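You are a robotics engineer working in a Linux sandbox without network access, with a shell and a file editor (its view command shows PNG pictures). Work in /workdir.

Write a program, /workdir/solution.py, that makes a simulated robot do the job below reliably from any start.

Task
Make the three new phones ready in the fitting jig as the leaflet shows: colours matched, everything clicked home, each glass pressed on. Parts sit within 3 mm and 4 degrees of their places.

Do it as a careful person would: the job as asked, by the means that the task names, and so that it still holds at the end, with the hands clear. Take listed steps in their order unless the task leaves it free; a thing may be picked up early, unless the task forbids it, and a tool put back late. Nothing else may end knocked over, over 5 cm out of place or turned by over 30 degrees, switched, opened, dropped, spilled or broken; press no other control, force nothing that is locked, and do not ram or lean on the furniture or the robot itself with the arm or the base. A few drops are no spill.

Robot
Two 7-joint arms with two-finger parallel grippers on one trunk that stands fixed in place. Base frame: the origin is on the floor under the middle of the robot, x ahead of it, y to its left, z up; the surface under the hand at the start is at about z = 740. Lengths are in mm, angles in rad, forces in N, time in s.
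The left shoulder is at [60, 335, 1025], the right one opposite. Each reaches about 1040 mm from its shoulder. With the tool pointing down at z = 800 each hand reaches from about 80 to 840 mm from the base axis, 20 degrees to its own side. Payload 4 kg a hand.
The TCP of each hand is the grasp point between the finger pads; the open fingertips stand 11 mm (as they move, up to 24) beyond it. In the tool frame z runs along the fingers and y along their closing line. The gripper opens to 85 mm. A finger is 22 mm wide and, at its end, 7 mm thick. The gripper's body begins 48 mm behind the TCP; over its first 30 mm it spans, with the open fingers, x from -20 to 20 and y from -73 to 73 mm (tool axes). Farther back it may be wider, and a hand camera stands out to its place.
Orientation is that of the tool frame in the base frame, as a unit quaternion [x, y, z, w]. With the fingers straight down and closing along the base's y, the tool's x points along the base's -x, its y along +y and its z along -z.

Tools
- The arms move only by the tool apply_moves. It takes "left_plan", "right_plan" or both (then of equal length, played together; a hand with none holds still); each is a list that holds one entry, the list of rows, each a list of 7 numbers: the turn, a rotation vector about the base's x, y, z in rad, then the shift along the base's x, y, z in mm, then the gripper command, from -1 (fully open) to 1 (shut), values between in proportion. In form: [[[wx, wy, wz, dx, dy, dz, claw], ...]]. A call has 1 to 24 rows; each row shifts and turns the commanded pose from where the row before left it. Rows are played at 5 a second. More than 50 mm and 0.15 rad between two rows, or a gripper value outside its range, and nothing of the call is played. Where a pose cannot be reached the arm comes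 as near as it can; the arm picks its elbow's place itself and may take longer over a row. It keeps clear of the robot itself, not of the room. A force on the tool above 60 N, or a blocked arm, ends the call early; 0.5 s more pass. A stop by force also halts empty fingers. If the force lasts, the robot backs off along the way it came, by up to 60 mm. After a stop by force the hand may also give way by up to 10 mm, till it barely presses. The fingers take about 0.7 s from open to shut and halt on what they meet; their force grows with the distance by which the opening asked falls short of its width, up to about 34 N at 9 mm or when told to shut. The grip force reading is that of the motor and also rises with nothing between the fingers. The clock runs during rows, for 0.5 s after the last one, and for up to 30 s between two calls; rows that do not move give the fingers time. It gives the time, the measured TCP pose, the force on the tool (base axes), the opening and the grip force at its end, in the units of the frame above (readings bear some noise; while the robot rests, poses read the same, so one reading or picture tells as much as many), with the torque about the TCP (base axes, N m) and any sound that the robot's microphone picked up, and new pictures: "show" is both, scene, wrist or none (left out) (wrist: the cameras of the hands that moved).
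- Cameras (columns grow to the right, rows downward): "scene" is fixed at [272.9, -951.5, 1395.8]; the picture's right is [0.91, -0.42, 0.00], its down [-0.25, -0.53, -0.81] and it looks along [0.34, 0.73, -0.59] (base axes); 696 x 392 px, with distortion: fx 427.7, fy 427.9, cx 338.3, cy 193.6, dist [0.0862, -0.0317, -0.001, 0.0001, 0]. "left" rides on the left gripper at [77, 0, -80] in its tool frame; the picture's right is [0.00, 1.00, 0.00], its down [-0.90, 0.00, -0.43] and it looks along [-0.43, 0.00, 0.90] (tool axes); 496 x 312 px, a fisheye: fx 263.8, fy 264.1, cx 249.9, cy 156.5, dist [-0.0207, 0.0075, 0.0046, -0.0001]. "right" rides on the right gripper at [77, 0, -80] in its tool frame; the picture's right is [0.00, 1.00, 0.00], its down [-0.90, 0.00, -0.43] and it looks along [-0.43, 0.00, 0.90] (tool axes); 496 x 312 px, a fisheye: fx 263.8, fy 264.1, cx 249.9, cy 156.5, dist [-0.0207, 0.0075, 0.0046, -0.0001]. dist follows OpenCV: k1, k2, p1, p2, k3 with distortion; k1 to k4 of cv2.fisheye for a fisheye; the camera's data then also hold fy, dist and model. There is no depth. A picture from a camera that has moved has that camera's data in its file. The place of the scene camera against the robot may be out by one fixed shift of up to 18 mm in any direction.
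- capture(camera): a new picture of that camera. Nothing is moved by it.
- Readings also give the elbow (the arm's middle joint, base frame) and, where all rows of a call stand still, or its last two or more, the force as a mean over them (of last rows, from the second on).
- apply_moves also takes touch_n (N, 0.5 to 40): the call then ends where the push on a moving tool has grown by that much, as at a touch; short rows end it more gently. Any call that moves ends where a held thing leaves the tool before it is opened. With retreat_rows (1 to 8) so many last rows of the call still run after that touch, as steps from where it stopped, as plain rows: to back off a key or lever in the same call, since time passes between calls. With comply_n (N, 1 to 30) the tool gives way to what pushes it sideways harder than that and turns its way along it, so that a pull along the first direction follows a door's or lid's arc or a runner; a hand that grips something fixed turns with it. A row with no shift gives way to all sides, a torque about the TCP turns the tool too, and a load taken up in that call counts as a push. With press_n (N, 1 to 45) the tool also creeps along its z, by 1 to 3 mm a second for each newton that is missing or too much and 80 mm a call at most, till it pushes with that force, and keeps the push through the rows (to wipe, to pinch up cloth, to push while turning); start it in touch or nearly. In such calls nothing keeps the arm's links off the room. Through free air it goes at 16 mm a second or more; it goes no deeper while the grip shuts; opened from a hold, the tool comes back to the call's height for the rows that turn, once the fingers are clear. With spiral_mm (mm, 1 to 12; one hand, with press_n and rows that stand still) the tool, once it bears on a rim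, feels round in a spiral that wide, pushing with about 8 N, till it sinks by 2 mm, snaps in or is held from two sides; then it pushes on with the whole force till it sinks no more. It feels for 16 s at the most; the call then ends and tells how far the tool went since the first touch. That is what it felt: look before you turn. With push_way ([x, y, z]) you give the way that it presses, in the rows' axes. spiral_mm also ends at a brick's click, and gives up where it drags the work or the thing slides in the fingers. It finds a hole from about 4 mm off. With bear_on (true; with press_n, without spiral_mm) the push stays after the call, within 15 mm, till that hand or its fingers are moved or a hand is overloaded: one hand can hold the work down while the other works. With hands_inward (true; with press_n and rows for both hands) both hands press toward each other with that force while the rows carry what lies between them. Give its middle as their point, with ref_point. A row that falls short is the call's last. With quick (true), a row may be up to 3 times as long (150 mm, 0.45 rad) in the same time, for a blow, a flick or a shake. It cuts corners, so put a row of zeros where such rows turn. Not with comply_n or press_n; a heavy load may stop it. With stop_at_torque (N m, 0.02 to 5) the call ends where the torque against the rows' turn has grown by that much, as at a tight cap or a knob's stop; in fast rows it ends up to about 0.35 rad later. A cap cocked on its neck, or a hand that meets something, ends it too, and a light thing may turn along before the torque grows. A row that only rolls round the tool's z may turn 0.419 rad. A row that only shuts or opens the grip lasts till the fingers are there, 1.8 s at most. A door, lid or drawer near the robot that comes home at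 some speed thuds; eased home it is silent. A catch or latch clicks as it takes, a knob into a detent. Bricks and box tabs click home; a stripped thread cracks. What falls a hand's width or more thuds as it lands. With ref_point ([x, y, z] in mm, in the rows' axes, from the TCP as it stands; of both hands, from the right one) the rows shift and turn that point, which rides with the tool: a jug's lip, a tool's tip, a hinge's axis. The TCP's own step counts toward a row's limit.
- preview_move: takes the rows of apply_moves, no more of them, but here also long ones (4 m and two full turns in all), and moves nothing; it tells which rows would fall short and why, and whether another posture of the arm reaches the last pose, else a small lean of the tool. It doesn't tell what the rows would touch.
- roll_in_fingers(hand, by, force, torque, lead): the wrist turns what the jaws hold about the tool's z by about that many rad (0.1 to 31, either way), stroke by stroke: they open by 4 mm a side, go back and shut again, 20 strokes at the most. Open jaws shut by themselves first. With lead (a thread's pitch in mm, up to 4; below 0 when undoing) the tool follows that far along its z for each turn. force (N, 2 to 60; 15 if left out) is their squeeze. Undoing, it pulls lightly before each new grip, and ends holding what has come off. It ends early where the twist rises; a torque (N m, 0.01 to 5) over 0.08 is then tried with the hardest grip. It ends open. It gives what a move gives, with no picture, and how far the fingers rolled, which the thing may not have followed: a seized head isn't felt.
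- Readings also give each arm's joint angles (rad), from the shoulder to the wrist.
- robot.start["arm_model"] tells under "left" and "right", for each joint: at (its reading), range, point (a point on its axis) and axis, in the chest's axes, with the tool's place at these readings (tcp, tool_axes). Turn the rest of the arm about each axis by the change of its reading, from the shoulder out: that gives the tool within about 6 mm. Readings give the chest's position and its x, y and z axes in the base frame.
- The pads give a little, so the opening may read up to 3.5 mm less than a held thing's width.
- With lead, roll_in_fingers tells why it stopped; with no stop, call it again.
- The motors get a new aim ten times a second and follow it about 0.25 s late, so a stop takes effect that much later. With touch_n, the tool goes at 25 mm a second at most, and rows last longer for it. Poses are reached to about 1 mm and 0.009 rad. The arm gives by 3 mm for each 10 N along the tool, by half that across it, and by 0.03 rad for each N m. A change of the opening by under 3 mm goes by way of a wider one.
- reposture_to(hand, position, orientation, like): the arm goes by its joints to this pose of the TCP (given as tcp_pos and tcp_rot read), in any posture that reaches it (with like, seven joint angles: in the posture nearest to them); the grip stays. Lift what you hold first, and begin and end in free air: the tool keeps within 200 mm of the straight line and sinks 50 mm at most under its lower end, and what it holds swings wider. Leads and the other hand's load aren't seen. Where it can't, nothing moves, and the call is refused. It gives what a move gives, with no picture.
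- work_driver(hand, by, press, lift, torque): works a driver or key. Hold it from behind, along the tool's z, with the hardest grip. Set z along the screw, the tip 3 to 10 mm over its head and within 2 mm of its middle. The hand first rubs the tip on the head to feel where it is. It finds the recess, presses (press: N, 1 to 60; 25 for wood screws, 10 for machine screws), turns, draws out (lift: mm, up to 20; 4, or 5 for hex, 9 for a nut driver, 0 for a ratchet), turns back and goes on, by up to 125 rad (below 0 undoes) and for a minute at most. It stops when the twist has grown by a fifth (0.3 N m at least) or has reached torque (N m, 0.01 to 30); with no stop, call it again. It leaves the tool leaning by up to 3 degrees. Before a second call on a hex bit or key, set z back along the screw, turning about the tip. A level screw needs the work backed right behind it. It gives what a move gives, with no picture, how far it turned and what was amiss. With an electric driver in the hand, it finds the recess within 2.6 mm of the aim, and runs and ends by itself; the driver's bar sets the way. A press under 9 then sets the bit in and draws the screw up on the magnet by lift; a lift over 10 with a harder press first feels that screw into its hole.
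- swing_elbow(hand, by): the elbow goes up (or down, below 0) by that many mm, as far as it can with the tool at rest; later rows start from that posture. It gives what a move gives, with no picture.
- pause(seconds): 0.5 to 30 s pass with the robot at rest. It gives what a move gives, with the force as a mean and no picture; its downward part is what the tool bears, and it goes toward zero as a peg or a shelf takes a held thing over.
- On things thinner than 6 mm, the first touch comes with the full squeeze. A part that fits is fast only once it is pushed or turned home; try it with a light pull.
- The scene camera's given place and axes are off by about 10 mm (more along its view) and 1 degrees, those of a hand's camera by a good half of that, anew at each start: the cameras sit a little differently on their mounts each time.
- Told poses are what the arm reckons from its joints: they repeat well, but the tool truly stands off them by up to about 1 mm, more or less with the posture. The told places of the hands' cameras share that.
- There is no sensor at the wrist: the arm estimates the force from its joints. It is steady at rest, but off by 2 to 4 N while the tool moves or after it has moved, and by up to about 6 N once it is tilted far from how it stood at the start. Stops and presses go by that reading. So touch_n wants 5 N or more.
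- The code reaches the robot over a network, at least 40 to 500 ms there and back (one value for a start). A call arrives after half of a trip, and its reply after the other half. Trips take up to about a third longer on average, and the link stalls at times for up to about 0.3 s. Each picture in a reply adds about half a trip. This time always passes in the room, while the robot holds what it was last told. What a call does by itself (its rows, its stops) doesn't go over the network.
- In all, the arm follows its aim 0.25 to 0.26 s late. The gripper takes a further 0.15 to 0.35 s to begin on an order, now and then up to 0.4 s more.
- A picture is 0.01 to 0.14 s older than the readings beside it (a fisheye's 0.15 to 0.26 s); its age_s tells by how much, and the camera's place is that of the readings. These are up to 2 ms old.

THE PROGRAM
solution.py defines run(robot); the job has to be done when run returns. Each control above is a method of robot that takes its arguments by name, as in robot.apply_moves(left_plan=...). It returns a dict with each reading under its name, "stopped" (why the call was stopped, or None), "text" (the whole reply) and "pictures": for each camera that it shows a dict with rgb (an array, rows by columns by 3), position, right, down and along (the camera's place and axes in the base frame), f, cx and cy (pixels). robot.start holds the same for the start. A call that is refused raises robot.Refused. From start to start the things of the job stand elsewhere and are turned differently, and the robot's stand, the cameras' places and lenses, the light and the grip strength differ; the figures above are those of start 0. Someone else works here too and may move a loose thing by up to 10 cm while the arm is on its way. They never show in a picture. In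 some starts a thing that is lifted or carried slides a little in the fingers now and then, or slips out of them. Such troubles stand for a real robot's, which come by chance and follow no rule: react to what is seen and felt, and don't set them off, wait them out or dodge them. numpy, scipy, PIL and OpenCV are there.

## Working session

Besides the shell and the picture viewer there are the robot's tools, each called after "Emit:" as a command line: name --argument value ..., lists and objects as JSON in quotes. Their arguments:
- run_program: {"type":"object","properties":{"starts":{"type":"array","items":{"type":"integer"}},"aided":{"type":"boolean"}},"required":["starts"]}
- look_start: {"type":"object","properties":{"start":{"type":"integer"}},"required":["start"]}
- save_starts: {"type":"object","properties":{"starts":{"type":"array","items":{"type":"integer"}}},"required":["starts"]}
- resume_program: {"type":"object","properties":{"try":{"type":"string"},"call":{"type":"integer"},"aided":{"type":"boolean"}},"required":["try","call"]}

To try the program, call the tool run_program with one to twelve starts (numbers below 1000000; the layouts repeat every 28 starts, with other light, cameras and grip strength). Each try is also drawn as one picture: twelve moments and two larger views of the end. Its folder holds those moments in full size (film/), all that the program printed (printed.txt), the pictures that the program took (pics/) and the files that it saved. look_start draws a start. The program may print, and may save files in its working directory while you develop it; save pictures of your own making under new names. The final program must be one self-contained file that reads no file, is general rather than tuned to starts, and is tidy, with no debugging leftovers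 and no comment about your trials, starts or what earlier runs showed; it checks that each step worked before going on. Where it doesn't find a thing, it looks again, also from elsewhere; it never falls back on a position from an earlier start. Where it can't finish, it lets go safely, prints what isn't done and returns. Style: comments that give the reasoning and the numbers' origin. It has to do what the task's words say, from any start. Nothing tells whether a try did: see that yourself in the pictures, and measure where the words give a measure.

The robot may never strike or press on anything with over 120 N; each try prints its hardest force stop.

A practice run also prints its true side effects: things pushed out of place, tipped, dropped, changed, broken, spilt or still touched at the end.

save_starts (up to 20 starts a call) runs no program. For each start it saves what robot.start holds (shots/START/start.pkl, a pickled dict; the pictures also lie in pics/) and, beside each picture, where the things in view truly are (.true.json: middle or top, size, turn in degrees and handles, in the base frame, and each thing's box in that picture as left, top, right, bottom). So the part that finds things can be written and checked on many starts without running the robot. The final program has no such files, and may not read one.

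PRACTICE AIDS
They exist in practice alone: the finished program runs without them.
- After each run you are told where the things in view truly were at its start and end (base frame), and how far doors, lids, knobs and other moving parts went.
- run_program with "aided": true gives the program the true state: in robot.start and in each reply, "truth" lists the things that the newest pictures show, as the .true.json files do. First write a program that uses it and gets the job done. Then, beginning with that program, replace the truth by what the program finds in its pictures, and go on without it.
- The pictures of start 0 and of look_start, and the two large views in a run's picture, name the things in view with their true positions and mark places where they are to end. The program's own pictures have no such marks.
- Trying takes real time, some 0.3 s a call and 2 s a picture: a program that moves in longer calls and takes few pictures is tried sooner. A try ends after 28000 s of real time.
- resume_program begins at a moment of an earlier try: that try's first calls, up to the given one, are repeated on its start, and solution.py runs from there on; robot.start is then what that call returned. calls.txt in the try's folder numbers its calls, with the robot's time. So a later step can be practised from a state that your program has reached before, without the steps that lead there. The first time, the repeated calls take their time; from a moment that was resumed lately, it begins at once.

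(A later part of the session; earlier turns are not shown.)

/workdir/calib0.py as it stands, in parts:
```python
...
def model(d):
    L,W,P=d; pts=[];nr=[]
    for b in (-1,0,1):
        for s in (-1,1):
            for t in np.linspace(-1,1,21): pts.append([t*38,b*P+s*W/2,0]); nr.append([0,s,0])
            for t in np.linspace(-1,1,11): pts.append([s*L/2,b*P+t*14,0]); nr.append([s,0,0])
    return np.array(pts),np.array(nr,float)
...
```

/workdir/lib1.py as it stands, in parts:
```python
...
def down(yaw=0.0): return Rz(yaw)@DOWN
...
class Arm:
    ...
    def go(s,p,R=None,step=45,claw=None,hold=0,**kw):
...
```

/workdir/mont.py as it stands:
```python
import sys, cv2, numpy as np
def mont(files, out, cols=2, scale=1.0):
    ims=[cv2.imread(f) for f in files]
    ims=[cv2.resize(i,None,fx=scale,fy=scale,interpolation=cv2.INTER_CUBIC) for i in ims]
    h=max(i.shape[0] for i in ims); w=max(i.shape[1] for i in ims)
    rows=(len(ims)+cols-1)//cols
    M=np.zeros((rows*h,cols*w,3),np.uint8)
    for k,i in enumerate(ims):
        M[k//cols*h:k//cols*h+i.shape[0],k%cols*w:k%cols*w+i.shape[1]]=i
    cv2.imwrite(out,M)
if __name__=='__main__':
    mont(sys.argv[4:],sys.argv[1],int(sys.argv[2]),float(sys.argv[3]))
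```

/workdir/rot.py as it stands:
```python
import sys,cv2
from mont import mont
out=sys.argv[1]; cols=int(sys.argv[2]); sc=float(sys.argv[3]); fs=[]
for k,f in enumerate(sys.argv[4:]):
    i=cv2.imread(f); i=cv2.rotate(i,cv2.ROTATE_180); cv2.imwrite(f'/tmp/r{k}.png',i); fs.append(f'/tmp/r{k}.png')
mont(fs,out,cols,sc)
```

View /workdir/v/m.png

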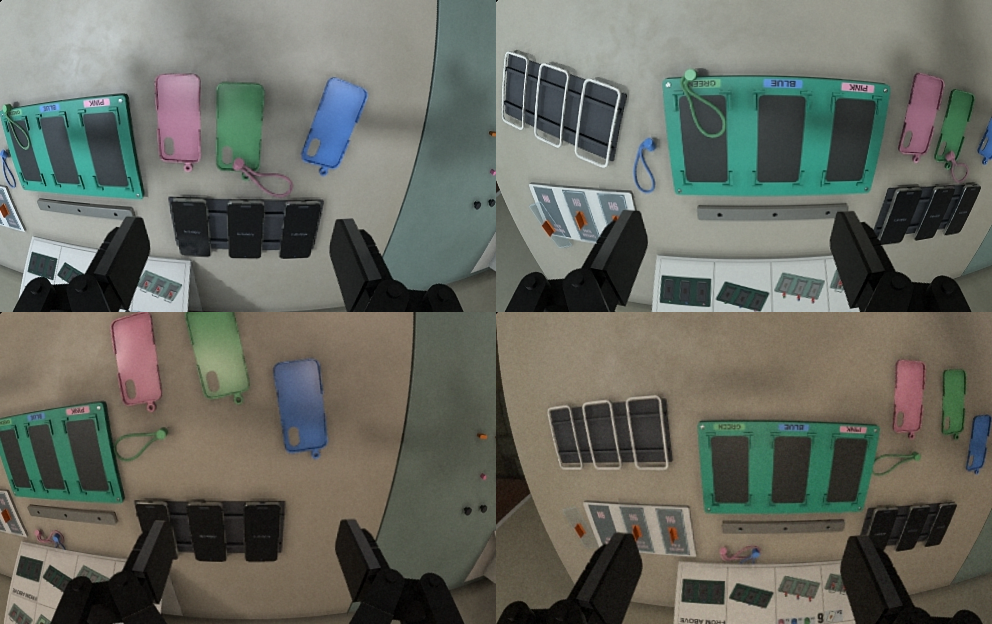

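```bash
cd /workdir; cat > tt.py <<'E'
import json,sys,numpy as np
def things(s):
    T={}
    for c in ('scene','left','right'):
        for t in json.load(open(f'shots/{s}/pics/000_{c}.true.json'))['things']:
            T[(t['name'],tuple(t['centre']))]=t
    return list(T.values())
if __name__=='__main__':
  for s in range(20):
    T=things(s)
    b=[f"({t['centre'][0]:.0f},{t['centre'][1]:.0f},{t['centre'][2]-740:.0f} t{t['tilt']})" for t in T if t['name']=='strap button']
    g=[]
    for t in T:
        if t['name']=='screen glass':
            d=np.array(t['centre'][:2])-[60,-335]; a=np.degrees(np.arctan2(d[1],d[0]))
            rel=(t['yaw']+90-a+90)%180-90
            g.append(f"({t['centre'][0]:.0f},{t['centre'][1]:.0f},{t['centre'][2]-740:.0f} r{np.hypot(*d):.0f} rel{rel:.0f} t{t['tilt']})")
    print(s,' '.join(b),'|',' '.join(g))
E
python3 tt.py
```

```text
0 (594,190,9 t53) (579,-292,7 t53) (483,-225,15 t9) | (722,-382,17 r664 rel3 t0) (721,-462,17 r673 rel10 t0) (756,-567,17 r734 rel37 t0)
1 (785,-191,10 t7) (719,-97,7 t53) (510,43,10 t10) | (768,-278,17 r710 rel-9 t0) (762,-358,17 r702 rel-2 t0) (753,-482,17 r708 rel58 t7)
2 (454,113,10 t1) (670,-128,10 t6) (667,127,10 t12) | (710,-250,17 r656 rel-5 t0) (767,-465,15 r719 rel57 t6) (608,-522,9 r579 rel38 t0)
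3 (769,95,10 t2) (434,175,7 t90) (668,-7,10 t16) | (691,-144,17 r659 rel75 t0) (720,-396,9 r663 rel28 t0) (696,-280,17 r638 rel-28 t0)
4 (518,169,12 t5) (528,-155,8 t52) (710,-16,16 t1) | (769,-238,17 r716 rel-10 t0) (766,-318,17 r706 rel-3 t0) (818,-442,17 r766 rel-46 t8)
5 (640,161,11 t0) (509,15,10 t1) (526,-106,7 t90) | (743,-199,17 r696 rel-16 t0) (845,-361,14 r785 rel-70 t6) (758,-488,9 r715 rel25 t0)
6 (756,-137,7 t53) (754,-71,10 t12) (539,225,10 t1) | (712,-235,17 r660 rel-9 t0) (712,-315,17 r652 rel-2 t0) (730,-477,9 r685 rel26 t0)
7 (431,-12,10 t0) (663,-183,14 t17) (380,60,10 t1) | (720,-280,17 r662 rel-6 t0) (728,-391,17 r670 rel-77 t0) (715,-507,14 r677 rel-1 t7)
8 (667,33,10 t8) (765,-72,7 t53) (377,118,10 t0) | (704,-203,17 r657 rel-8 t14) (679,-432,17 r627 rel83 t0) (792,-437,15 r739 rel-1 t5)
9 (421,-148,10 t1) (452,45,10 t1) (416,150,10 t0) | (700,-190,18 r656 rel-86 t1) (708,-478,9 r664 rel12 t0) (730,-342,17 r670 rel-3 t0)
10 (810,-275,10 t1) (527,-153,10 t17) (532,120,9 t52) | (752,-343,17 r692 rel4 t0) (756,-423,17 r702 rel10 t0) (838,-535,16 r803 rel11 t7)
11 (716,-104,10 t9) (546,98,11 t7) (491,-57,10 t1) | (762,-257,17 r706 rel-17 t0) (745,-338,17 r685 rel2 t0) (785,-458,17 r735 rel2 t0)
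12 (427,71,10 t1) (471,-51,10 t10) (391,225,10 t1) | (719,-270,17 r662 rel-6 t0) (802,-482,14 r756 rel37 t10) (612,-539,9 r588 rel14 t0)
13 (878,-279,10 t1) (475,-122,10 t1) (411,13,10 t0) | (690,-213,17 r642 rel-10 t0) (685,-318,17 r625 rel53 t0) (685,-477,15 r641 rel-88 t5)
14 (816,-161,10 t2) (729,36,14 t6) (632,-246,10 t0) | (683,-499,9 r644 rel10 t0) (753,-249,17 r698 rel4 t0) (740,-390,17 r682 rel84 t0)
15 (613,169,10 t5) (744,-157,10 t6) (479,343,12 t1) | (706,-287,17 r648 rel-25 t0) (738,-440,17 r686 rel3 t0) (580,-574,9 r572 rel30 t0)
16 (468,33,10 t0) (740,54,8 t51) (488,-67,7 t90) | (766,-320,17 r706 rel55 t7) (754,-447,17 r703 rel10 t0) (805,-563,17 r779 rel-85 t0)
17 (619,130,10 t0) (553,141,9 t52) (555,90,15 t17) | (700,-316,17 r640 rel-3 t0) (699,-396,17 r642 rel4 t0) (775,-493,16 r732 rel15 t6)
18 (556,174,9 t52) (650,251,7 t90) | (745,-214,18 r696 rel67 t1) (765,-335,17 r705 rel0 t0) (830,-487,9 r785 rel54 t0)
19 (639,238,9 t51) (801,-220,10 t12) (469,131,12 t2) | (756,-304,17 r697 rel-18 t0) (746,-389,17 r688 rel5 t0) (810,-529,14 r775 rel59 t11)
```

```bash
cd /workdir; R=runs/004_start0; python3 rot.py v/m.png 3 1.2 $R/ph0.png $R/bu0.png $R/gl1.png $R/ca0.png $R/ca3.png $R/jig1.png $R/st0.png $R/st2.png $R/hold.png
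```

```text
(no output)
```

View /workdir/v/m.png

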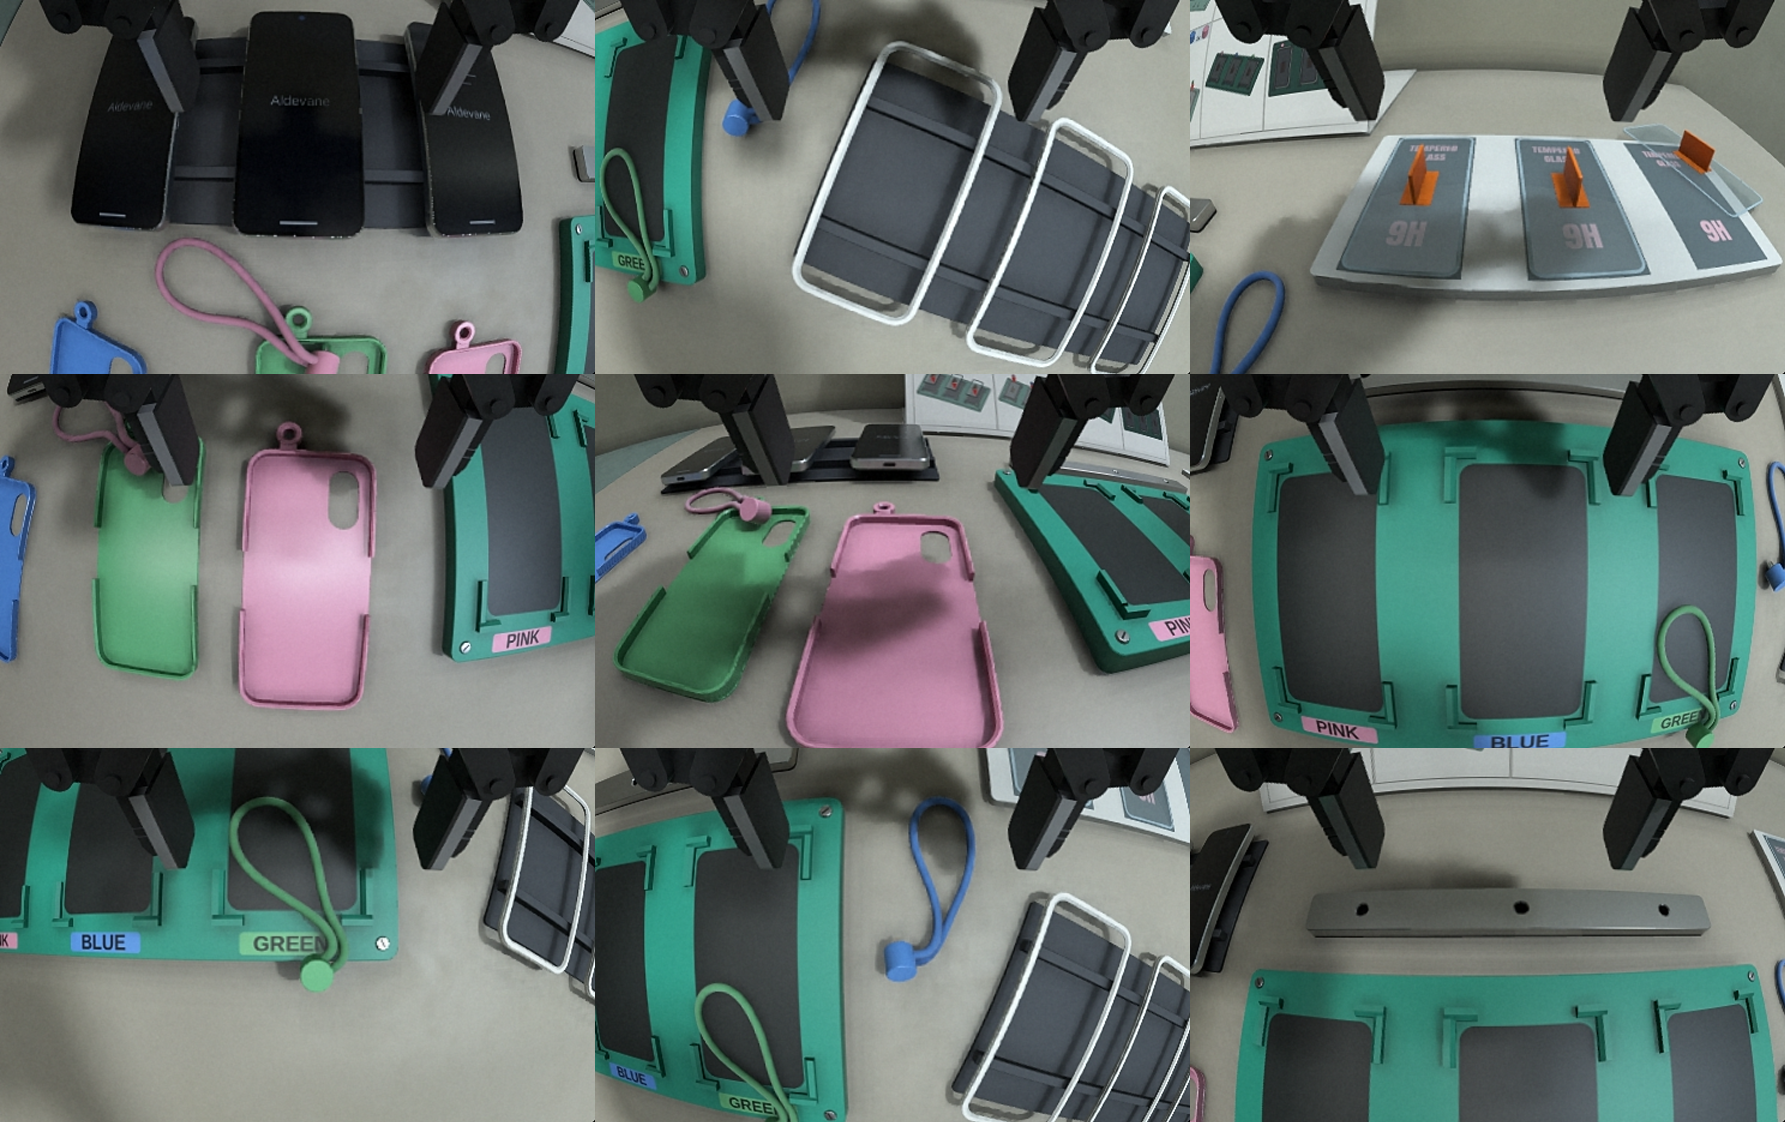

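```bash
cd /workdir; R=runs/005_start2; python3 mont.py v/m.png 3 0.9 $R/f_left85.png $R/f_left75.png $R/f_left62.png $R/f_left40.png $R/f_left14.png $R/f_left0.png; python3 -c "
import pickle
d=pickle.load(open('runs/005_start2/f_left85.pkl','rb'))
print({k:v for k,v in d['pic'].items() if k!='rgb'}); print(d['last'].keys()); print(d['last']['text'])
s=pickle.load(open('shots/3/start.pkl','rb')); print(s.keys())
for k in range(0,20,3):
    s=pickle.load(open(f'shots/{k}/start.pkl','rb')); print(s['left_tcp_pos'],s['right_tcp_pos'],s['chest position'] if 'chest position' in s else None, s['pictures']['left']['f'],s['pictures']['left']['rgb'].shape)
print(s['arm_model']['left'])
"
```

```text
{'position': array([303.7,  30.3, 851.7]), 'right': array([-0.003 ,  1.    ,  0.0029]), 'down': array([0.9051, 0.0015, 0.4252]), 'along': array([ 0.4252,  0.0039, -0.9051]), 'f': 263.8, 'cx': 249.9, 'cy': 156.5, 'fy': 264.1, 'dist': array([-0.0207,  0.0075,  0.0046, -0.0001]), 'model': 'fisheye', 'age_s': 0.201}
dict_keys(['stopped', 'text', 'time', 'left_tcp_pos', 'left_tcp_rot', 'left_wrist_force', 'left_torque', 'left_gripper_width', 'left_grasp_force', 'left_joint angles', 'left_elbow', 'right_tcp_pos', 'right_tcp_rot', 'right_wrist_force', 'right_torque', 'right_gripper_width', 'right_grasp_force', 'right_joint angles', 'right_elbow', "left joints allow a turn about the tool's z of", 'chest position', 'chest axes'])
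time: 145.1
left_tcp_pos: [380.1, 30.0, 771.2]
left_tcp_rot: [-0.002, 1.0, 0.002, -0.003]
left_wrist_force: [-0.7, -0.5, -1.0]
left_torque: [0.04, -0.12, 0.2]
left_gripper_width: 85.2
left_grasp_force: 0.0
left_joint angles: [0.274, 0.86, -0.745, 1.854, 0.822, 0.777, 1.665]
left_elbow: [366.2, 251.0, 1303.0]
right_tcp_pos: [450.5, -450.2, 1000.2]
right_tcp_rot: [0.0, 1.0, 0.001, -0.001]
right_wrist_force: [0.2, -0.1, 0.7]
right_torque: [-0.1, -0.02, 0.06]
right_gripper_width: 85.2
right_grasp_force: 0.0
right_joint angles: [-1.122, 0.688, -1.421, 1.648, 0.688, 1.419, 2.759]
right_elbow: [164.1, -571.0, 1353.9]
left joints allow a turn about the tool's z of: [1.745, -6.283]
chest position: [0.2, -0.0, 1024.8]
chest axes: [[1.0, 0.0, 0.0], [0.0, 1.0, 0.0], [0.0, 0.0, 1.0]]
dict_keys(['stopped', 'text', 'time', 'left_tcp_pos', 'left_tcp_rot', 'left_wrist_force', 'left_torque', 'left_gripper_width', 'left_grasp_force', 'left_joint angles', 'left_elbow', 'right_tcp_pos', 'right_tcp_rot', 'right_wrist_force', 'right_torque', 'right_gripper_width', 'right_grasp_force', 'right_joint angles', 'right_elbow', 'chest position', 'chest axes', 'pictures', 'arm_model'])
[505.1, 201.3, 1005.5] [517.7, -164.7, 994.5] [0.0, 0.0, 1024.8] 263.8 (312, 496, 3)
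[459.4, 426.6, 1029.9] [374.7, -35.8, 1012.7] [0.0, 0.1, 1025.0] 263.8 (312, 496, 3)
[520.1, 349.3, 996.4] [451.5, -87.9, 1076.7] [0.0, 0.0, 1024.5] 263.8 (312, 496, 3)
[522.4, 346.5, 987.2] [535.2, -92.0, 998.2] [-0.1, -0.1, 1024.8] 263.8 (312, 496, 3)
[516.7, 355.2, 985.6] [519.4, -160.2, 981.9] [0.0, 0.0, 1024.9] 263.8 (312, 496, 3)
[545.4, 308.6, 986.2] [503.9, -203.4, 978.4] [-0.2, 0.1, 1024.8] 263.8 (312, 496, 3)
[490.4, 361.9, 1045.2] [521.9, -151.6, 991.3] [-0.1, -0.0, 1024.7] 263.8 (312, 496, 3)
{'at': [0.67003, 0.45064, 1.14197, 1.52455, -0.41155, 1.43065, -2.64924], 'range': [[-3.05433, 3.05433], [-2.19911, 2.19911], [-3.05433, 3.05433], [0.03491, 2.53073], [-3.05433, 3.05433], [-2.04204, 2.04204], [-3.05433, 3.05433]], 'point': [[60.0, 330.0, -128.4], [63.3, 334.2, 0.0], [139.1, 282.3, 189.4], [213.4, 220.1, 376.2], [397.8, 312.2, 344.7], [490.3, 361.6, 330.0], [490.5, 361.4, 162.5]], 'axis': [[0.0, 0.0, -1.0], [0.621, 0.7838, 0.0], [0.3413, -0.2704, 0.9002], [-0.3835, 0.8343, 0.396], [0.873, 0.4674, -0.1392], [-0.472, 0.8816, -0.0001], [0.0005, 0.0002, -1.0]], 'slides': [False, False, False, False, False, False, False], 'tcp': [490.6, 361.5, 20.5], 'tool_axes': [[-1.0, 0.0008, -0.0005], [0.0008, 1.0, 0.0002], [0.0005, 0.0002, -1.0]]}
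```

View /workdir/v/m.png

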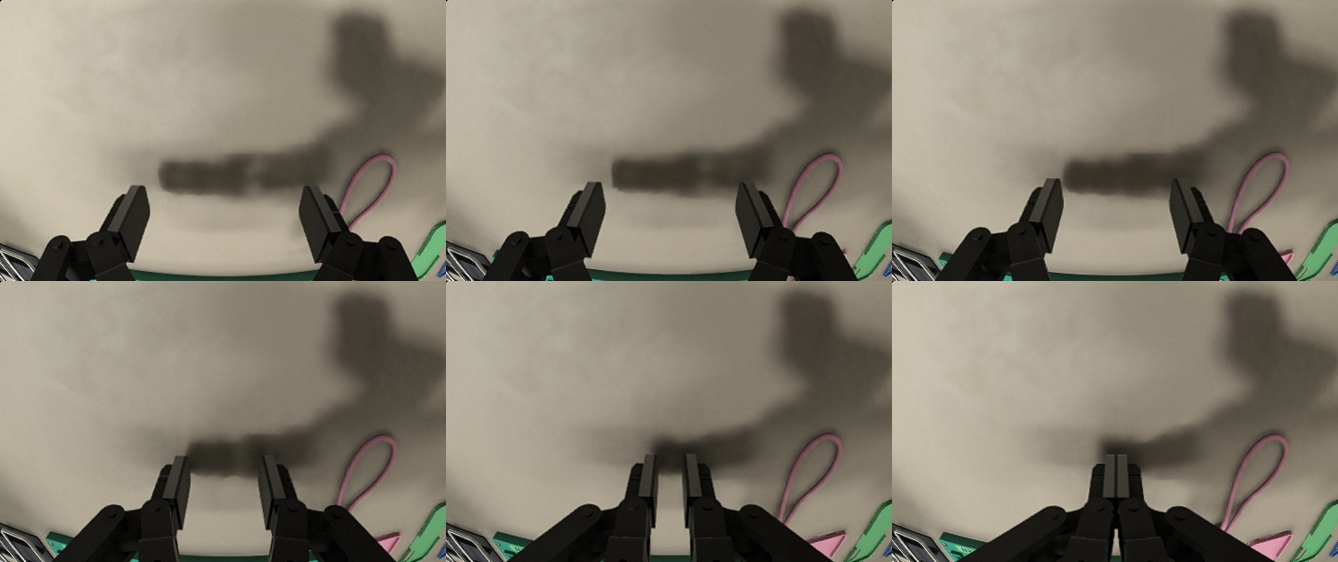

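```bash
mkdir -p /workdir/src; cd /workdir/src
cat > a_base.py <<'E'
"""Make three phones ready in the fitting jig, in the order of the leaflet.

The leaflet's steps: cases into the bays of their colour (eyelet away from the
robot), phones into the cases, bumpers onto the phones, glasses into the bumpers,
and each strap's button into the eyelet of the case of its colour.

Everything is found with the hand cameras, whose mounts are first calibrated on
the jig. Each part is looked at right before it is gripped, again in the fingers
before it is set down, and once more after it has been let go.

Lengths are in mm, angles in rad, forces in N. Sizes of things were measured in
close pictures and by touch; those of the robot come from its description.
"""
from dataclasses import dataclass
from functools import cached_property
from itertools import product

import cv2
import numpy as np
from scipy.ndimage import gaussian_filter1d
from scipy.optimize import least_squares
from scipy.spatial.transform import Rotation

TABLE = 740.0
X, Y, Z = np.eye(3)


class Setback(Exception):
    """A step did not work out; the caller looks again and tries anew."""


# ---------------------------------------------------------------- geometry

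def unit(v):
    return v / np.maximum(np.linalg.norm(v, axis=-1, keepdims=True), 1e-9)


def turn(vector):
    return Rotation.from_rotvec(vector).as_matrix()


def wrap(angle):
    return (angle + np.pi) % (2 * np.pi) - np.pi


def heading(angle):
    return np.array([np.cos(angle), np.sin(angle), 0.0])


def swing(a, b):
    """The shortest rotation vector that takes direction a to direction b."""
    axis = np.cross(a, b)
    return unit(axis) * np.arctan2(np.linalg.norm(axis), a @ b)


def angle_between(a, b):
    return float(np.linalg.norm(swing(a, b)))


def flat_distance(a, b):
    return np.linalg.norm((np.asarray(a) - b)[..., :2], axis=-1)


@dataclass
class Pose:
    """A frame: its origin p and its axes, the columns of R."""
    p: np.ndarray
    R: np.ndarray

    @staticmethod
    def level(x, y, z, yaw=0.0):
        return Pose(np.array([x, y, z], float), turn(Z * yaw))

    def __matmul__(self, other):
        return Pose(self.place(other.p), self.R @ other.R)

    def place(self, points):
        return np.asarray(points, float) @ self.R.T + self.p

    def local(self, points):
        return (np.asarray(points, float) - self.p) @ self.R

    def inverse(self):
        return Pose(-self.p @ self.R, self.R.T)

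    def shifted(self, by):
        return Pose(self.p + by, self.R)

    def raised(self, by):
        return self.shifted(Z * by)

    def varied(self, six):
        """Shifted (mm) and turned (mrad) along its own axes."""
        return self @ Pose(np.asarray(six[:3], float), turn(np.asarray(six[3:6]) / 1000))

    def reversed(self):
        return Pose(self.p, self.R @ turn(Z * np.pi))

    @property
    def yaw(self):
        return float(np.arctan2(self.R[1, 0], self.R[0, 0]))

    @property
    def tilt(self):
        return angle_between(Z, self.R[:, 2])


def rounded_outline(length, width, radius, step):
    """Points about `step` apart round a rounded rectangle, and their outward normals."""
    a, b = length / 2 - radius, width / 2 - radius
    points, normals = [], []
    for k, corner in enumerate([(a, b), (-a, b), (-a, -b), (a, -b)]):
        corner = np.array([*corner, 0.0])
        count = max(1, round(radius * np.pi / 2 / step))
        for t in (np.arange(count) + 0.5) / count:
            normals.append(heading((k + t) * np.pi / 2))
            points.append(corner + radius * normals[-1])
        side = 2 * (b if k % 2 else a)
        count = round(side / step)
        for t in (np.arange(count) + 0.5) / max(count, 1):
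            normals.append(heading((k + 1) * np.pi / 2))
            points.append(corner + radius * normals[-1] + t * side * heading((k + 2) * np.pi / 2))
    return np.array(points), np.array(normals)


E
cat > b_hand.py <<'E'
# ---------------------------------------------------------------- the hands

DOWN = np.diag([-1.0, 1.0, -1.0])      # fingers down, closing along y, camera toward the robot
CAMERA_IN_TOOL = np.array([77.0, 0.0, -80.0])
OPEN = 85.0
FINGER_HALF = 11.0
# Link lengths, from the joint axes in the arm's model. Stretched, the first two make 735;
# the arm stops a little before that, and its force estimate needs a bent elbow.
UPPER_ARM, FOREARM, WRIST_TO_TCP = 421.0, 314.5, 309.5
WRIST_SPAN = (300.0, 712.0)
WRIST_BEND = 1.95                      # the sixth joint ends at 2.04
WRIST_ROLL = 3.35                      # the last joint ends at 3.05; the elbow's swing adds to it


def tip_reach(opening):
    """How far the fingertips stand beyond the TCP; they swing out as they shut."""
    return float(np.interp(opening, [0, 14, 28, 40, 50, 62, 75, 85],
                           [23.9, 24.2, 23.6, 22.4, 20.8, 18.2, 14.6, 11.0]))


def tool_axes(yaw, lean=(0.0, 0.0, 0.0)):
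    return turn(lean) @ turn(Z * yaw) @ DOWN


def yaw_and_lean(axes):
    """The inverse of tool_axes."""
    lean = swing(-Z, axes[:, 2])
    upright = turn(-lean) @ axes @ DOWN
    return float(np.arctan2(upright[1, 0], upright[0, 0])), lean


class Hand:
    """One arm. It keeps the commanded pose, since every row counts on from that."""

    def __init__(self, robot, side):
        self.robot, self.side = robot, side
        self.sign = 1 if side == "left" else -1
        self.shoulder = np.array([60.0, 335.0 * self.sign, 1025.0])
        self.reading = robot.start
        self.mount = np.zeros(6)       # the camera's offset from its told place, mm and mrad
        self.jig = None                # the jig as this arm reckons it; its own errors cancel
        self.opening = OPEN
        self.heard = ""
        self.yaw = 0.0
        self.resync()

    # -- readings

    @property
    def pose(self):
        return Pose(np.array(self.reading[f"{self.side}_tcp_pos"], float),
                    Rotation.from_quat(self.reading[f"{self.side}_tcp_rot"]).as_matrix())

    @property
    def width(self):
        return float(self.reading[f"{self.side}_gripper_width"])

    def resync(self):
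        """Take the measured pose for the commanded one; true in free air only."""
        self.aim = self.pose
        self.yaw += wrap(yaw_and_lean(self.aim.R)[0] - self.yaw)

    def listen(self):
        """What the microphone has picked up since it was last asked."""
        heard, self.heard = self.heard, ""
        return heard

    def look(self):
        return View(self.robot.capture(camera=self.side)["pictures"][self.side], self)

    # -- what the arm can reach

    def bearing(self, point):
        return float(np.arctan2(*(point - self.shoulder)[1::-1]))

    def wrist(self, pose):
        """Shoulder-to-wrist distance, wrist bend and wrist roll with the elbow up."""
        axis = pose.R[:, 2]
        span = pose.p - WRIST_TO_TCP * axis - self.shoulder
        length = np.linalg.norm(span)
        along = (UPPER_ARM ** 2 - FOREARM ** 2 + length ** 2) / (2 * length)
        up = unit(Z - span * span[2] / length ** 2)
        elbow = span / length * along + up * np.sqrt(max(UPPER_ARM ** 2 - along ** 2, 0.0))
        hinge = np.cross(span - elbow, axis) @ pose.R
        roll = np.arctan2(self.sign * hinge[0], -hinge[1])
        return length, angle_between(span - elbow, axis), roll

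    def reaches(self, pose):
        length, bend, _ = self.wrist(pose)
        # Near zero bend the wrist's joints line up and would have to spin round.
        return WRIST_SPAN[0] < length < WRIST_SPAN[1] and 0.3 < bend < WRIST_BEND

    def drawn_in(self, pose):
        """The pose, moved toward the shoulder as far as it must be to be reached."""
        inward = -heading(self.bearing(pose.p))
        while self.wrist(pose)[0] > WRIST_SPAN[1] - 1 and flat_distance(pose.p, self.shoulder) > 300:
            pose = pose.shifted(3 * inward)
        return pose

    def wound_yaw(self, pose, near=None):
        """The pose's yaw, with as many whole turns as keep the last joint in its range."""
        yaw = yaw_and_lean(pose.R)[0]
        middle = self.bearing(pose.p) + self.sign * np.pi
        middle += wrap(yaw + self.sign * self.wrist(pose)[2] - middle)
        near = self.yaw if near is None else near
        yaw = near + wrap(yaw - near)
        return yaw if abs(yaw - middle) < WRIST_ROLL else middle + wrap(yaw - middle)

    def easy_yaw(self, point):
        """The yaw nearest to zero that leaves the last joint short of its end."""
        return self.sign * max(0.0, self.sign * self.bearing(point) + 0.15)

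    # -- moves

    def play(self, rows, **options):
        """Play rows of (turn, shift) with the present opening, 24 to a call."""
        claw = 1 - 2 * self.opening / OPEN
        for first in range(0, len(rows), 24):
            plan = [[*map(float, row), claw] for row in rows[first:first + 24]]
            self.reading = self.robot.apply_moves(**{f"{self.side}_plan": [plan]}, **options)
            self.heard += "".join(line for line in self.reading["text"].splitlines()
                                  if line.startswith("heard"))
            if self.reading["stopped"]:
                break
        return self.reading["stopped"]

    def rows_to(self, goal, step):
        """Rows from the commanded pose to goal; yaw and lean change evenly."""
        start, yaw = self.aim, self.wound_yaw(goal)
        lean_from, lean_to = yaw_and_lean(start.R)[1], yaw_and_lean(goal.R)[1]
        turning = np.hypot(yaw - self.yaw, np.linalg.norm(lean_to - lean_from))
        count = int(np.ceil(max(np.linalg.norm(goal.p - start.p) / step, turning / 0.125, 1)))
        rows, before = [], start.R
        for t in np.arange(1, count + 1) / count:
            axes = tool_axes(self.yaw + t * (yaw - self.yaw), lean_from + t * (lean_to - lean_from))
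            rows.append([*Rotation.from_matrix(axes @ before.T).as_rotvec(), *(goal.p - start.p) / count])
            before = axes
        self.aim, self.yaw = goal, yaw
        return rows

    def move(self, *goals, step=45.0):
        """Through free air. The arm follows 0.25 s late, so it rests a row at each corner."""
        rows = []
        for goal in goals:
            rows += self.rows_to(goal, step) + [np.zeros(6)]
        stopped = self.play(rows)
        miss = self.aim.inverse() @ self.pose
        if stopped or np.linalg.norm(miss.p) > 4 or Rotation.from_matrix(miss.R).magnitude() > 0.04:
            self.resync()
            raise Setback(f"the {self.side} hand fell short of its goal ({stopped})")

    def travel(self, goal, height):
        """Up to `height` if the hand is lower, across, and down to the goal."""
        top = max(height, min(self.aim.p[2], goal.p[2]))
        way = [self.drawn_in(pose.raised(top - pose.p[2])) for pose in (self.aim, goal)
               if pose.p[2] < top - 5]
        self.move(*way, goal)

    def set_opening(self, opening):
        self.opening = opening
        self.play([np.zeros(6)])
        return self.width

    def descend(self, goal, touch=6.0, step=1.5):
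        """Creep to goal till something is touched. Gives how much of the way was left."""
        way = unit(goal.p - self.aim.p)
        if self.play(self.rows_to(goal, step), touch_n=touch):
            self.aim = goal.shifted(way * ((self.pose.p - goal.p) @ way))
        return float((goal.p - self.pose.p) @ way)

    def press(self, force, rows=5, **options):
        """Push straight down. The command ends deep in the work: lift, then resync."""
        self.play([np.zeros(6)] * rows, press_n=force, push_way=[0, 0, -1], **options)

    def lift(self, by):
        """Straight up from wherever a press or a stop has left the hand."""
        count = int(np.ceil(by / 20))
        self.play([[0, 0, 0, 0, 0, by / count]] * count + [np.zeros(6)])
        self.resync()

    def park(self):
        """Out to its own side, clear of the other arm's work."""
        spot = np.array([360.0, 520.0 * self.sign, 1000.0])
        if np.linalg.norm(self.aim.p - spot) > 10:
            self.travel(Pose(spot, tool_axes(self.easy_yaw(spot))), 900.0)

    def view_pose(self, target, height, back=0.3, aside=0.0, yaw=None):
        """A pose with the camera `height` over target, and back * height short of it.

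        With the fingers straight down the camera looks 0.44 rad ahead, and what lies
        between -0.15 and 0.6 rad is clear of the fingers. For far things the tool leans.
        """
        yaw = self.easy_yaw(target) if yaw is None else yaw
        camera = target + height * (Z - back * heading(yaw) + aside * heading(yaw + np.pi / 2))
        for lean in (0.0, 0.1, 0.2, 0.3):
            axes = tool_axes(yaw, lean * heading(self.bearing(target) - np.pi / 2))
            pose = Pose(camera - axes @ CAMERA_IN_TOOL, axes)
            if self.reaches(pose):
                break
        return self.drawn_in(pose)


E
cat > c_view.py <<'E'
# ---------------------------------------------------------------- pictures

def sample(image, uv):
    """Bilinear values of an image at pixel positions of any shape."""
    flat = uv.reshape(-1, 2).astype(np.float32)
    padded = np.concatenate([flat, np.zeros((-len(flat) % 512, 2), np.float32)]).reshape(-1, 512, 2)
    values = cv2.remap(image, padded, None, cv2.INTER_LINEAR, borderMode=cv2.BORDER_CONSTANT)
    return values.reshape(-1, *image.shape[2:])[:len(flat)].reshape(uv.shape[:-1] + image.shape[2:])


def ramp(value, zero, one):
    return np.clip((value - zero) / (one - zero), 0, 1).astype(np.float32)


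class View:
    """A hand camera's picture, with the pose and the opening of the hand that took it."""

    def __init__(self, picture, hand):
        self.picture, self.hand = picture, hand
        self.tool, self.opening = hand.pose, hand.width
        u, _, v = np.linalg.svd(np.array([picture[k] for k in ("right", "down", "along")], float).T)
        self.told = Pose(np.array(picture["position"], float), u @ v)

    @property
    def camera(self):
        return self.told.varied(self.hand.mount)

    def project(self, points, camera=None):
        """Pixels of points, by the fisheye model of OpenCV."""
        q = (camera or self.camera).local(points)
        off_axis = np.hypot(q[..., 0], q[..., 1]) + 1e-9
        theta = np.minimum(np.arctan2(off_axis, q[..., 2]), 1.5)
        lens = self.picture
        scale = theta * np.polyval([*lens["dist"][3::-1], 1.0], theta ** 2) / off_axis
        return q[..., :2] * scale[..., None] * [lens["f"], lens["fy"]] + [lens["cx"], lens["cy"]]

    @property
    def clear(self):
        """1 where the picture shows the room, 0 on its border and on the hand's own fingers."""
        mask = np.zeros(self.picture["rgb"].shape[:2], np.float32)
        mask[3:-3, 3:-3] = 1
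        inner, tip = self.opening / 2, tip_reach(self.opening)
        finger = [(12, inner - 1, tip + 1), (12, inner + 9, tip + 1), (12, inner + 17, tip - 10),
                  (14, inner + 20, tip - 40), (12, inner - 1, tip - 40)]
        links = [(20, max(inner - 8, 0), tip - 36), (20, inner + 30, tip - 34), (20, 76, -30),
                 (20, 76, -70), (20, max(inner - 30, 0), -70)]
        for solid, side in product((finger, links), (1, -1)):
            corners = [(x * end, y * side, z) for x, y, z in solid for end in (1, -1)]
            hull = cv2.convexHull(self.project(self.tool.place(corners)).round().astype(np.int32))
            cv2.fillConvexPoly(mask, hull, 0.0)
        return mask


E
cd ..; cat > t_mask.py <<'E'
import pickle,sys
exec(''.join(open(f'src/{f}').read() for f in ('a_base.py','b_hand.py','c_view.py')))
class R: pass
ims=[]
for h,cal in (('left',[0.3,-0.9,-9.5,4.41,0.66,-0.11]),('right',[-4.21,3.82,0.66,4.71,3.14,5.91])):
  for w in (85,62,14):
    d=pickle.load(open(f'runs/005_start2/f_{h}{w}.pkl','rb')); r=R(); r.start=d['last']
    H=Hand(r,h); H.mount=np.array(cal); v=View(d['pic'],H)
    im=(d['pic']['rgb'][:,:,::-1].astype(float)**0.6*9).clip(0,255).astype(np.uint8).copy(); e=cv2.morphologyEx(v.clear,cv2.MORPH_GRADIENT,np.ones((2,2)))>0; im[e]=(0,0,255); ims.append(im[160:])
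  print(h,H.wrist(H.pose),d['last'][h+'_joint angles'],H.wound_yaw(H.pose))
cv2.imwrite('v/m.png',np.vstack([np.hstack(ims[:3]),np.hstack(ims[3:])]))
for k in range(0,20,4):
    r=R(); r.start=pickle.load(open(f'shots/{k}/start.pkl','rb'))
    for h in ('left','right'):
        H=Hand(r,h); print(h,np.round(H.wrist(H.pose),2),round(H.bearing(H.pose.p),2),r.start[h+'_joint angles'][5:],[round(H.wound_yaw(Pose(H.pose.p,tool_axes(a))),2) for a in (0,1,-1,3.1)])
E
python3 t_mask.py
```

```text
left (np.float64(444.62105257971984), 0.5663653674444078, np.float64(-2.37640914222147)) [0.276, 0.852, -0.742, 1.862, 0.827, 0.766, 1.662] 6.281185307846252
right (np.float64(446.0892945134437), 0.570811124846221, np.float64(-2.3955672807563717)) [0.202, 0.918, -0.876, 1.855, 0.942, 0.848, 1.573] -6.281185307846252
left [547.8    1.26  -2.85] -0.29 [1.281, 2.648] [np.float64(6.28), np.float64(7.28), -1.0, 3.1]
right [562.43   1.26  -2.79] 0.36 [1.323, 2.456] [np.float64(-6.28), 1.0, np.float64(-7.28), np.float64(-3.18)]
left [572.74   1.43   3.08] 0.06 [1.534, -2.637] [0.0, np.float64(7.28), -1.0, 3.1]
right [581.68   1.35  -2.78] 0.37 [1.396, 2.503] [np.float64(-6.28), 1.0, np.float64(-7.28), np.float64(-3.18)]
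left [528.63   1.2    3.08] 0.06 [1.243, -2.784] [0.0, np.float64(7.28), -1.0, 3.1]
right [576.53   1.42  -2.59] 0.55 [1.435, 2.45] [np.float64(-6.28), 1.0, np.float64(-7.28), np.float64(-3.18)]
left [530.98   1.19   3.1 ] 0.04 [1.503, 2.475] [0.0, np.float64(7.28), -1.0, 3.1]
right [559.08   1.23  -2.78] 0.36 [1.29, 2.452] [np.float64(-6.28), 1.0, np.float64(-7.28), np.float64(-3.18)]
left [566.     1.4   -2.89] -0.25 [1.422, 2.723] [np.float64(6.28), np.float64(7.28), -1.0, 3.1]
right [525.31   1.19  -2.89] 0.25 [1.311, 2.424] [np.float64(-6.28), 1.0, np.float64(-7.28), np.float64(-3.18)]
```

View /workdir/v/m.png

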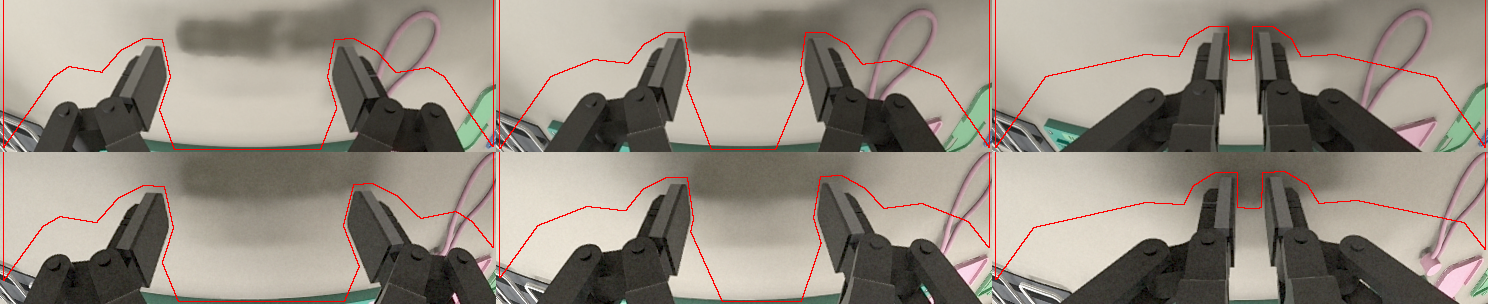

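```bash
cd /workdir; sed -i 's/roll = np.arctan2(self.sign \* hinge\[0\], -hinge\[1\])/roll = np.arctan2(-self.sign * hinge[0], -hinge[1])/' src/b_hand.py
python3 - <<'E'
import pickle
for k in range(20):
    s=pickle.load(open(f'shots/{k}/start.pkl','rb'))
    print(k,s['left_tcp_pos'],s['left_joint angles'],s['left_elbow'],'|',s['right_joint angles'])
s=pickle.load(open(f'shots/0/start.pkl','rb'))
for h in ('left','right'): print(s['arm_model'][h]['axis'],s['arm_model'][h]['point'])
E
```

```text
0 [505.1, 201.3, 1005.5] [-0.072, 0.459, -0.541, 1.47, 0.239, 1.281, 2.648] [242.0, 349.0, 1404.0] | [-0.113, 0.583, -0.782, 1.403, 0.412, 1.323, 2.456]
1 [484.6, 310.5, 999.7] [-0.675, 0.567, -1.152, 1.6, 0.531, 1.323, 2.59] [227.1, 476.0, 1383.0] | [-0.276, 0.548, -0.902, 1.471, 0.435, 1.332, 2.485]
2 [490.1, 234.1, 1048.1] [-0.241, 0.403, -0.686, 1.442, 0.255, 1.388, 2.69] [215.2, 375.1, 1414.1] | [0.11, 0.609, -0.588, 1.267, 0.33, 1.36, 2.459]
3 [459.4, 426.6, 1029.9] [0.4, 0.326, 0.873, 1.625, -0.258, 1.309, -2.627] [191.0, 283.0, 1421.9] | [0.644, 0.328, -0.145, 1.574, 0.049, 1.241, 2.346]
4 [510.1, 363.4, 1067.7] [0.621, 0.497, 1.155, 1.398, -0.452, 1.534, -2.637] [232.0, 218.0, 1392.0] | [-0.056, 0.548, -0.71, 1.321, 0.351, 1.396, 2.503]
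5 [535.6, 325.9, 1005.3] [-0.48, 0.557, -0.815, 1.421, 0.405, 1.337, 2.789] [249.9, 436.9, 1385.1] | [-0.059, 0.562, -0.716, 1.358, 0.363, 1.354, 2.489]
6 [520.1, 349.3, 996.4] [0.428, 0.456, 0.717, 1.531, -0.307, 1.272, -2.81] [235.0, 258.0, 1401.1] | [0.342, 0.38, -0.323, 1.306, 0.119, 1.473, 2.485]
7 [479.0, 258.2, 1035.2] [-0.52, 0.492, -1.077, 1.52, 0.438, 1.391, 2.555] [224.0, 434.2, 1398.0] | [-0.031, 0.583, -0.709, 1.347, 0.374, 1.344, 2.468]
8 [509.6, 364.2, 991.0] [0.396, 0.436, 0.705, 1.574, -0.293, 1.243, -2.784] [230.0, 266.0, 1403.9] | [0.253, 0.391, -0.445, 1.351, 0.168, 1.435, 2.45]
9 [522.4, 346.5, 987.2] [-0.714, 0.735, -1.253, 1.499, 0.702, 1.415, 2.571] [263.0, 518.9, 1341.0] | [0.178, 0.625, -0.534, 1.223, 0.309, 1.37, 2.454]
10 [485.3, 245.5, 1038.7] [-0.108, 0.346, -0.428, 1.496, 0.147, 1.332, 2.808] [198.1, 351.0, 1422.0] | [-0.461, 0.52, -1.059, 1.506, 0.457, 1.381, 2.517]
11 [489.6, 236.7, 1023.9] [-0.127, 0.377, -0.49, 1.511, 0.182, 1.297, 2.759] [209.8, 356.0, 1417.0] | [-0.182, 0.532, -0.846, 1.332, 0.393, 1.447, 2.501]
12 [516.7, 355.2, 985.6] [-0.773, 0.836, -1.431, 1.52, 0.827, 1.503, 2.475] [273.2, 553.2, 1311.9] | [-0.091, 0.593, -0.754, 1.419, 0.408, 1.29, 2.452]
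13 [520.0, 316.7, 1016.0] [-0.578, 0.585, -1.031, 1.449, 0.503, 1.389, 2.672] [245.9, 461.0, 1379.1] | [0.379, 0.396, -0.304, 1.269, 0.117, 1.492, 2.473]
14 [500.2, 406.7, 1020.6] [0.564, 0.541, 1.199, 1.534, -0.508, 1.414, -2.475] [253.1, 218.9, 1382.0] | [0.353, 0.384, -0.307, 1.342, 0.113, 1.433, 2.489]
15 [545.4, 308.6, 986.2] [0.667, 0.639, 1.091, 1.47, -0.569, 1.377, -2.691] [266.1, 178.9, 1359.2] | [-0.246, 0.559, -0.841, 1.524, 0.429, 1.253, 2.485]
16 [494.6, 225.3, 1061.1] [-0.138, 0.386, -0.559, 1.391, 0.202, 1.422, 2.723] [213.0, 358.1, 1415.9] | [-0.41, 0.593, -1.059, 1.55, 0.531, 1.311, 2.424]
17 [474.6, 264.9, 1049.3] [-0.543, 0.463, -1.073, 1.503, 0.408, 1.419, 2.594] [212.2, 432.0, 1404.0] | [0.168, 0.407, -0.539, 1.452, 0.209, 1.34, 2.423]
18 [490.4, 361.9, 1045.2] [0.67, 0.45, 1.141, 1.524, -0.412, 1.431, -2.649] [213.0, 219.9, 1400.9] | [0.009, 0.559, -0.604, 1.382, 0.319, 1.297, 2.515]
19 [520.0, 326.8, 1003.9] [-0.616, 0.609, -1.061, 1.477, 0.534, 1.365, 2.669] [248.0, 473.9, 1373.1] | [0.134, 0.36, -0.55, 1.36, 0.185, 1.471, 2.468]
[[0.0, 0.0, -1.0], [-0.071, 0.9975, 0.0], [0.4415, 0.0314, 0.8967], [0.3991, 0.8882, -0.2277], [0.8444, -0.4528, -0.2862], [0.4726, 0.8813, 0.0001], [0.0001, 0.0, -1.0]] [[60.0, 330.0, -128.4], [59.6, 335.4, 0.0], [152.1, 348.3, 188.7], [242.4, 349.3, 378.8], [415.8, 249.2, 320.5], [505.2, 201.1, 290.2], [505.1, 201.0, 122.8]]
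[[0.0, 0.0, 1.0], [0.1131, 0.9936, 0.0], [-0.5463, 0.0622, -0.8353], [-0.5044, 0.7717, 0.3874], [-0.7502, -0.6138, 0.2459], [-0.6333, 0.7739, -0.0001], [0.0001, 0.0001, 1.0]] [[60.0, -330.0, -128.4], [59.4, -335.3, 0.0], [173.6, -354.8, 175.7], [285.3, -362.9, 353.9], [438.5, -230.1, 305.1], [517.8, -164.9, 279.1], [517.7, -164.8, 111.6]]
```

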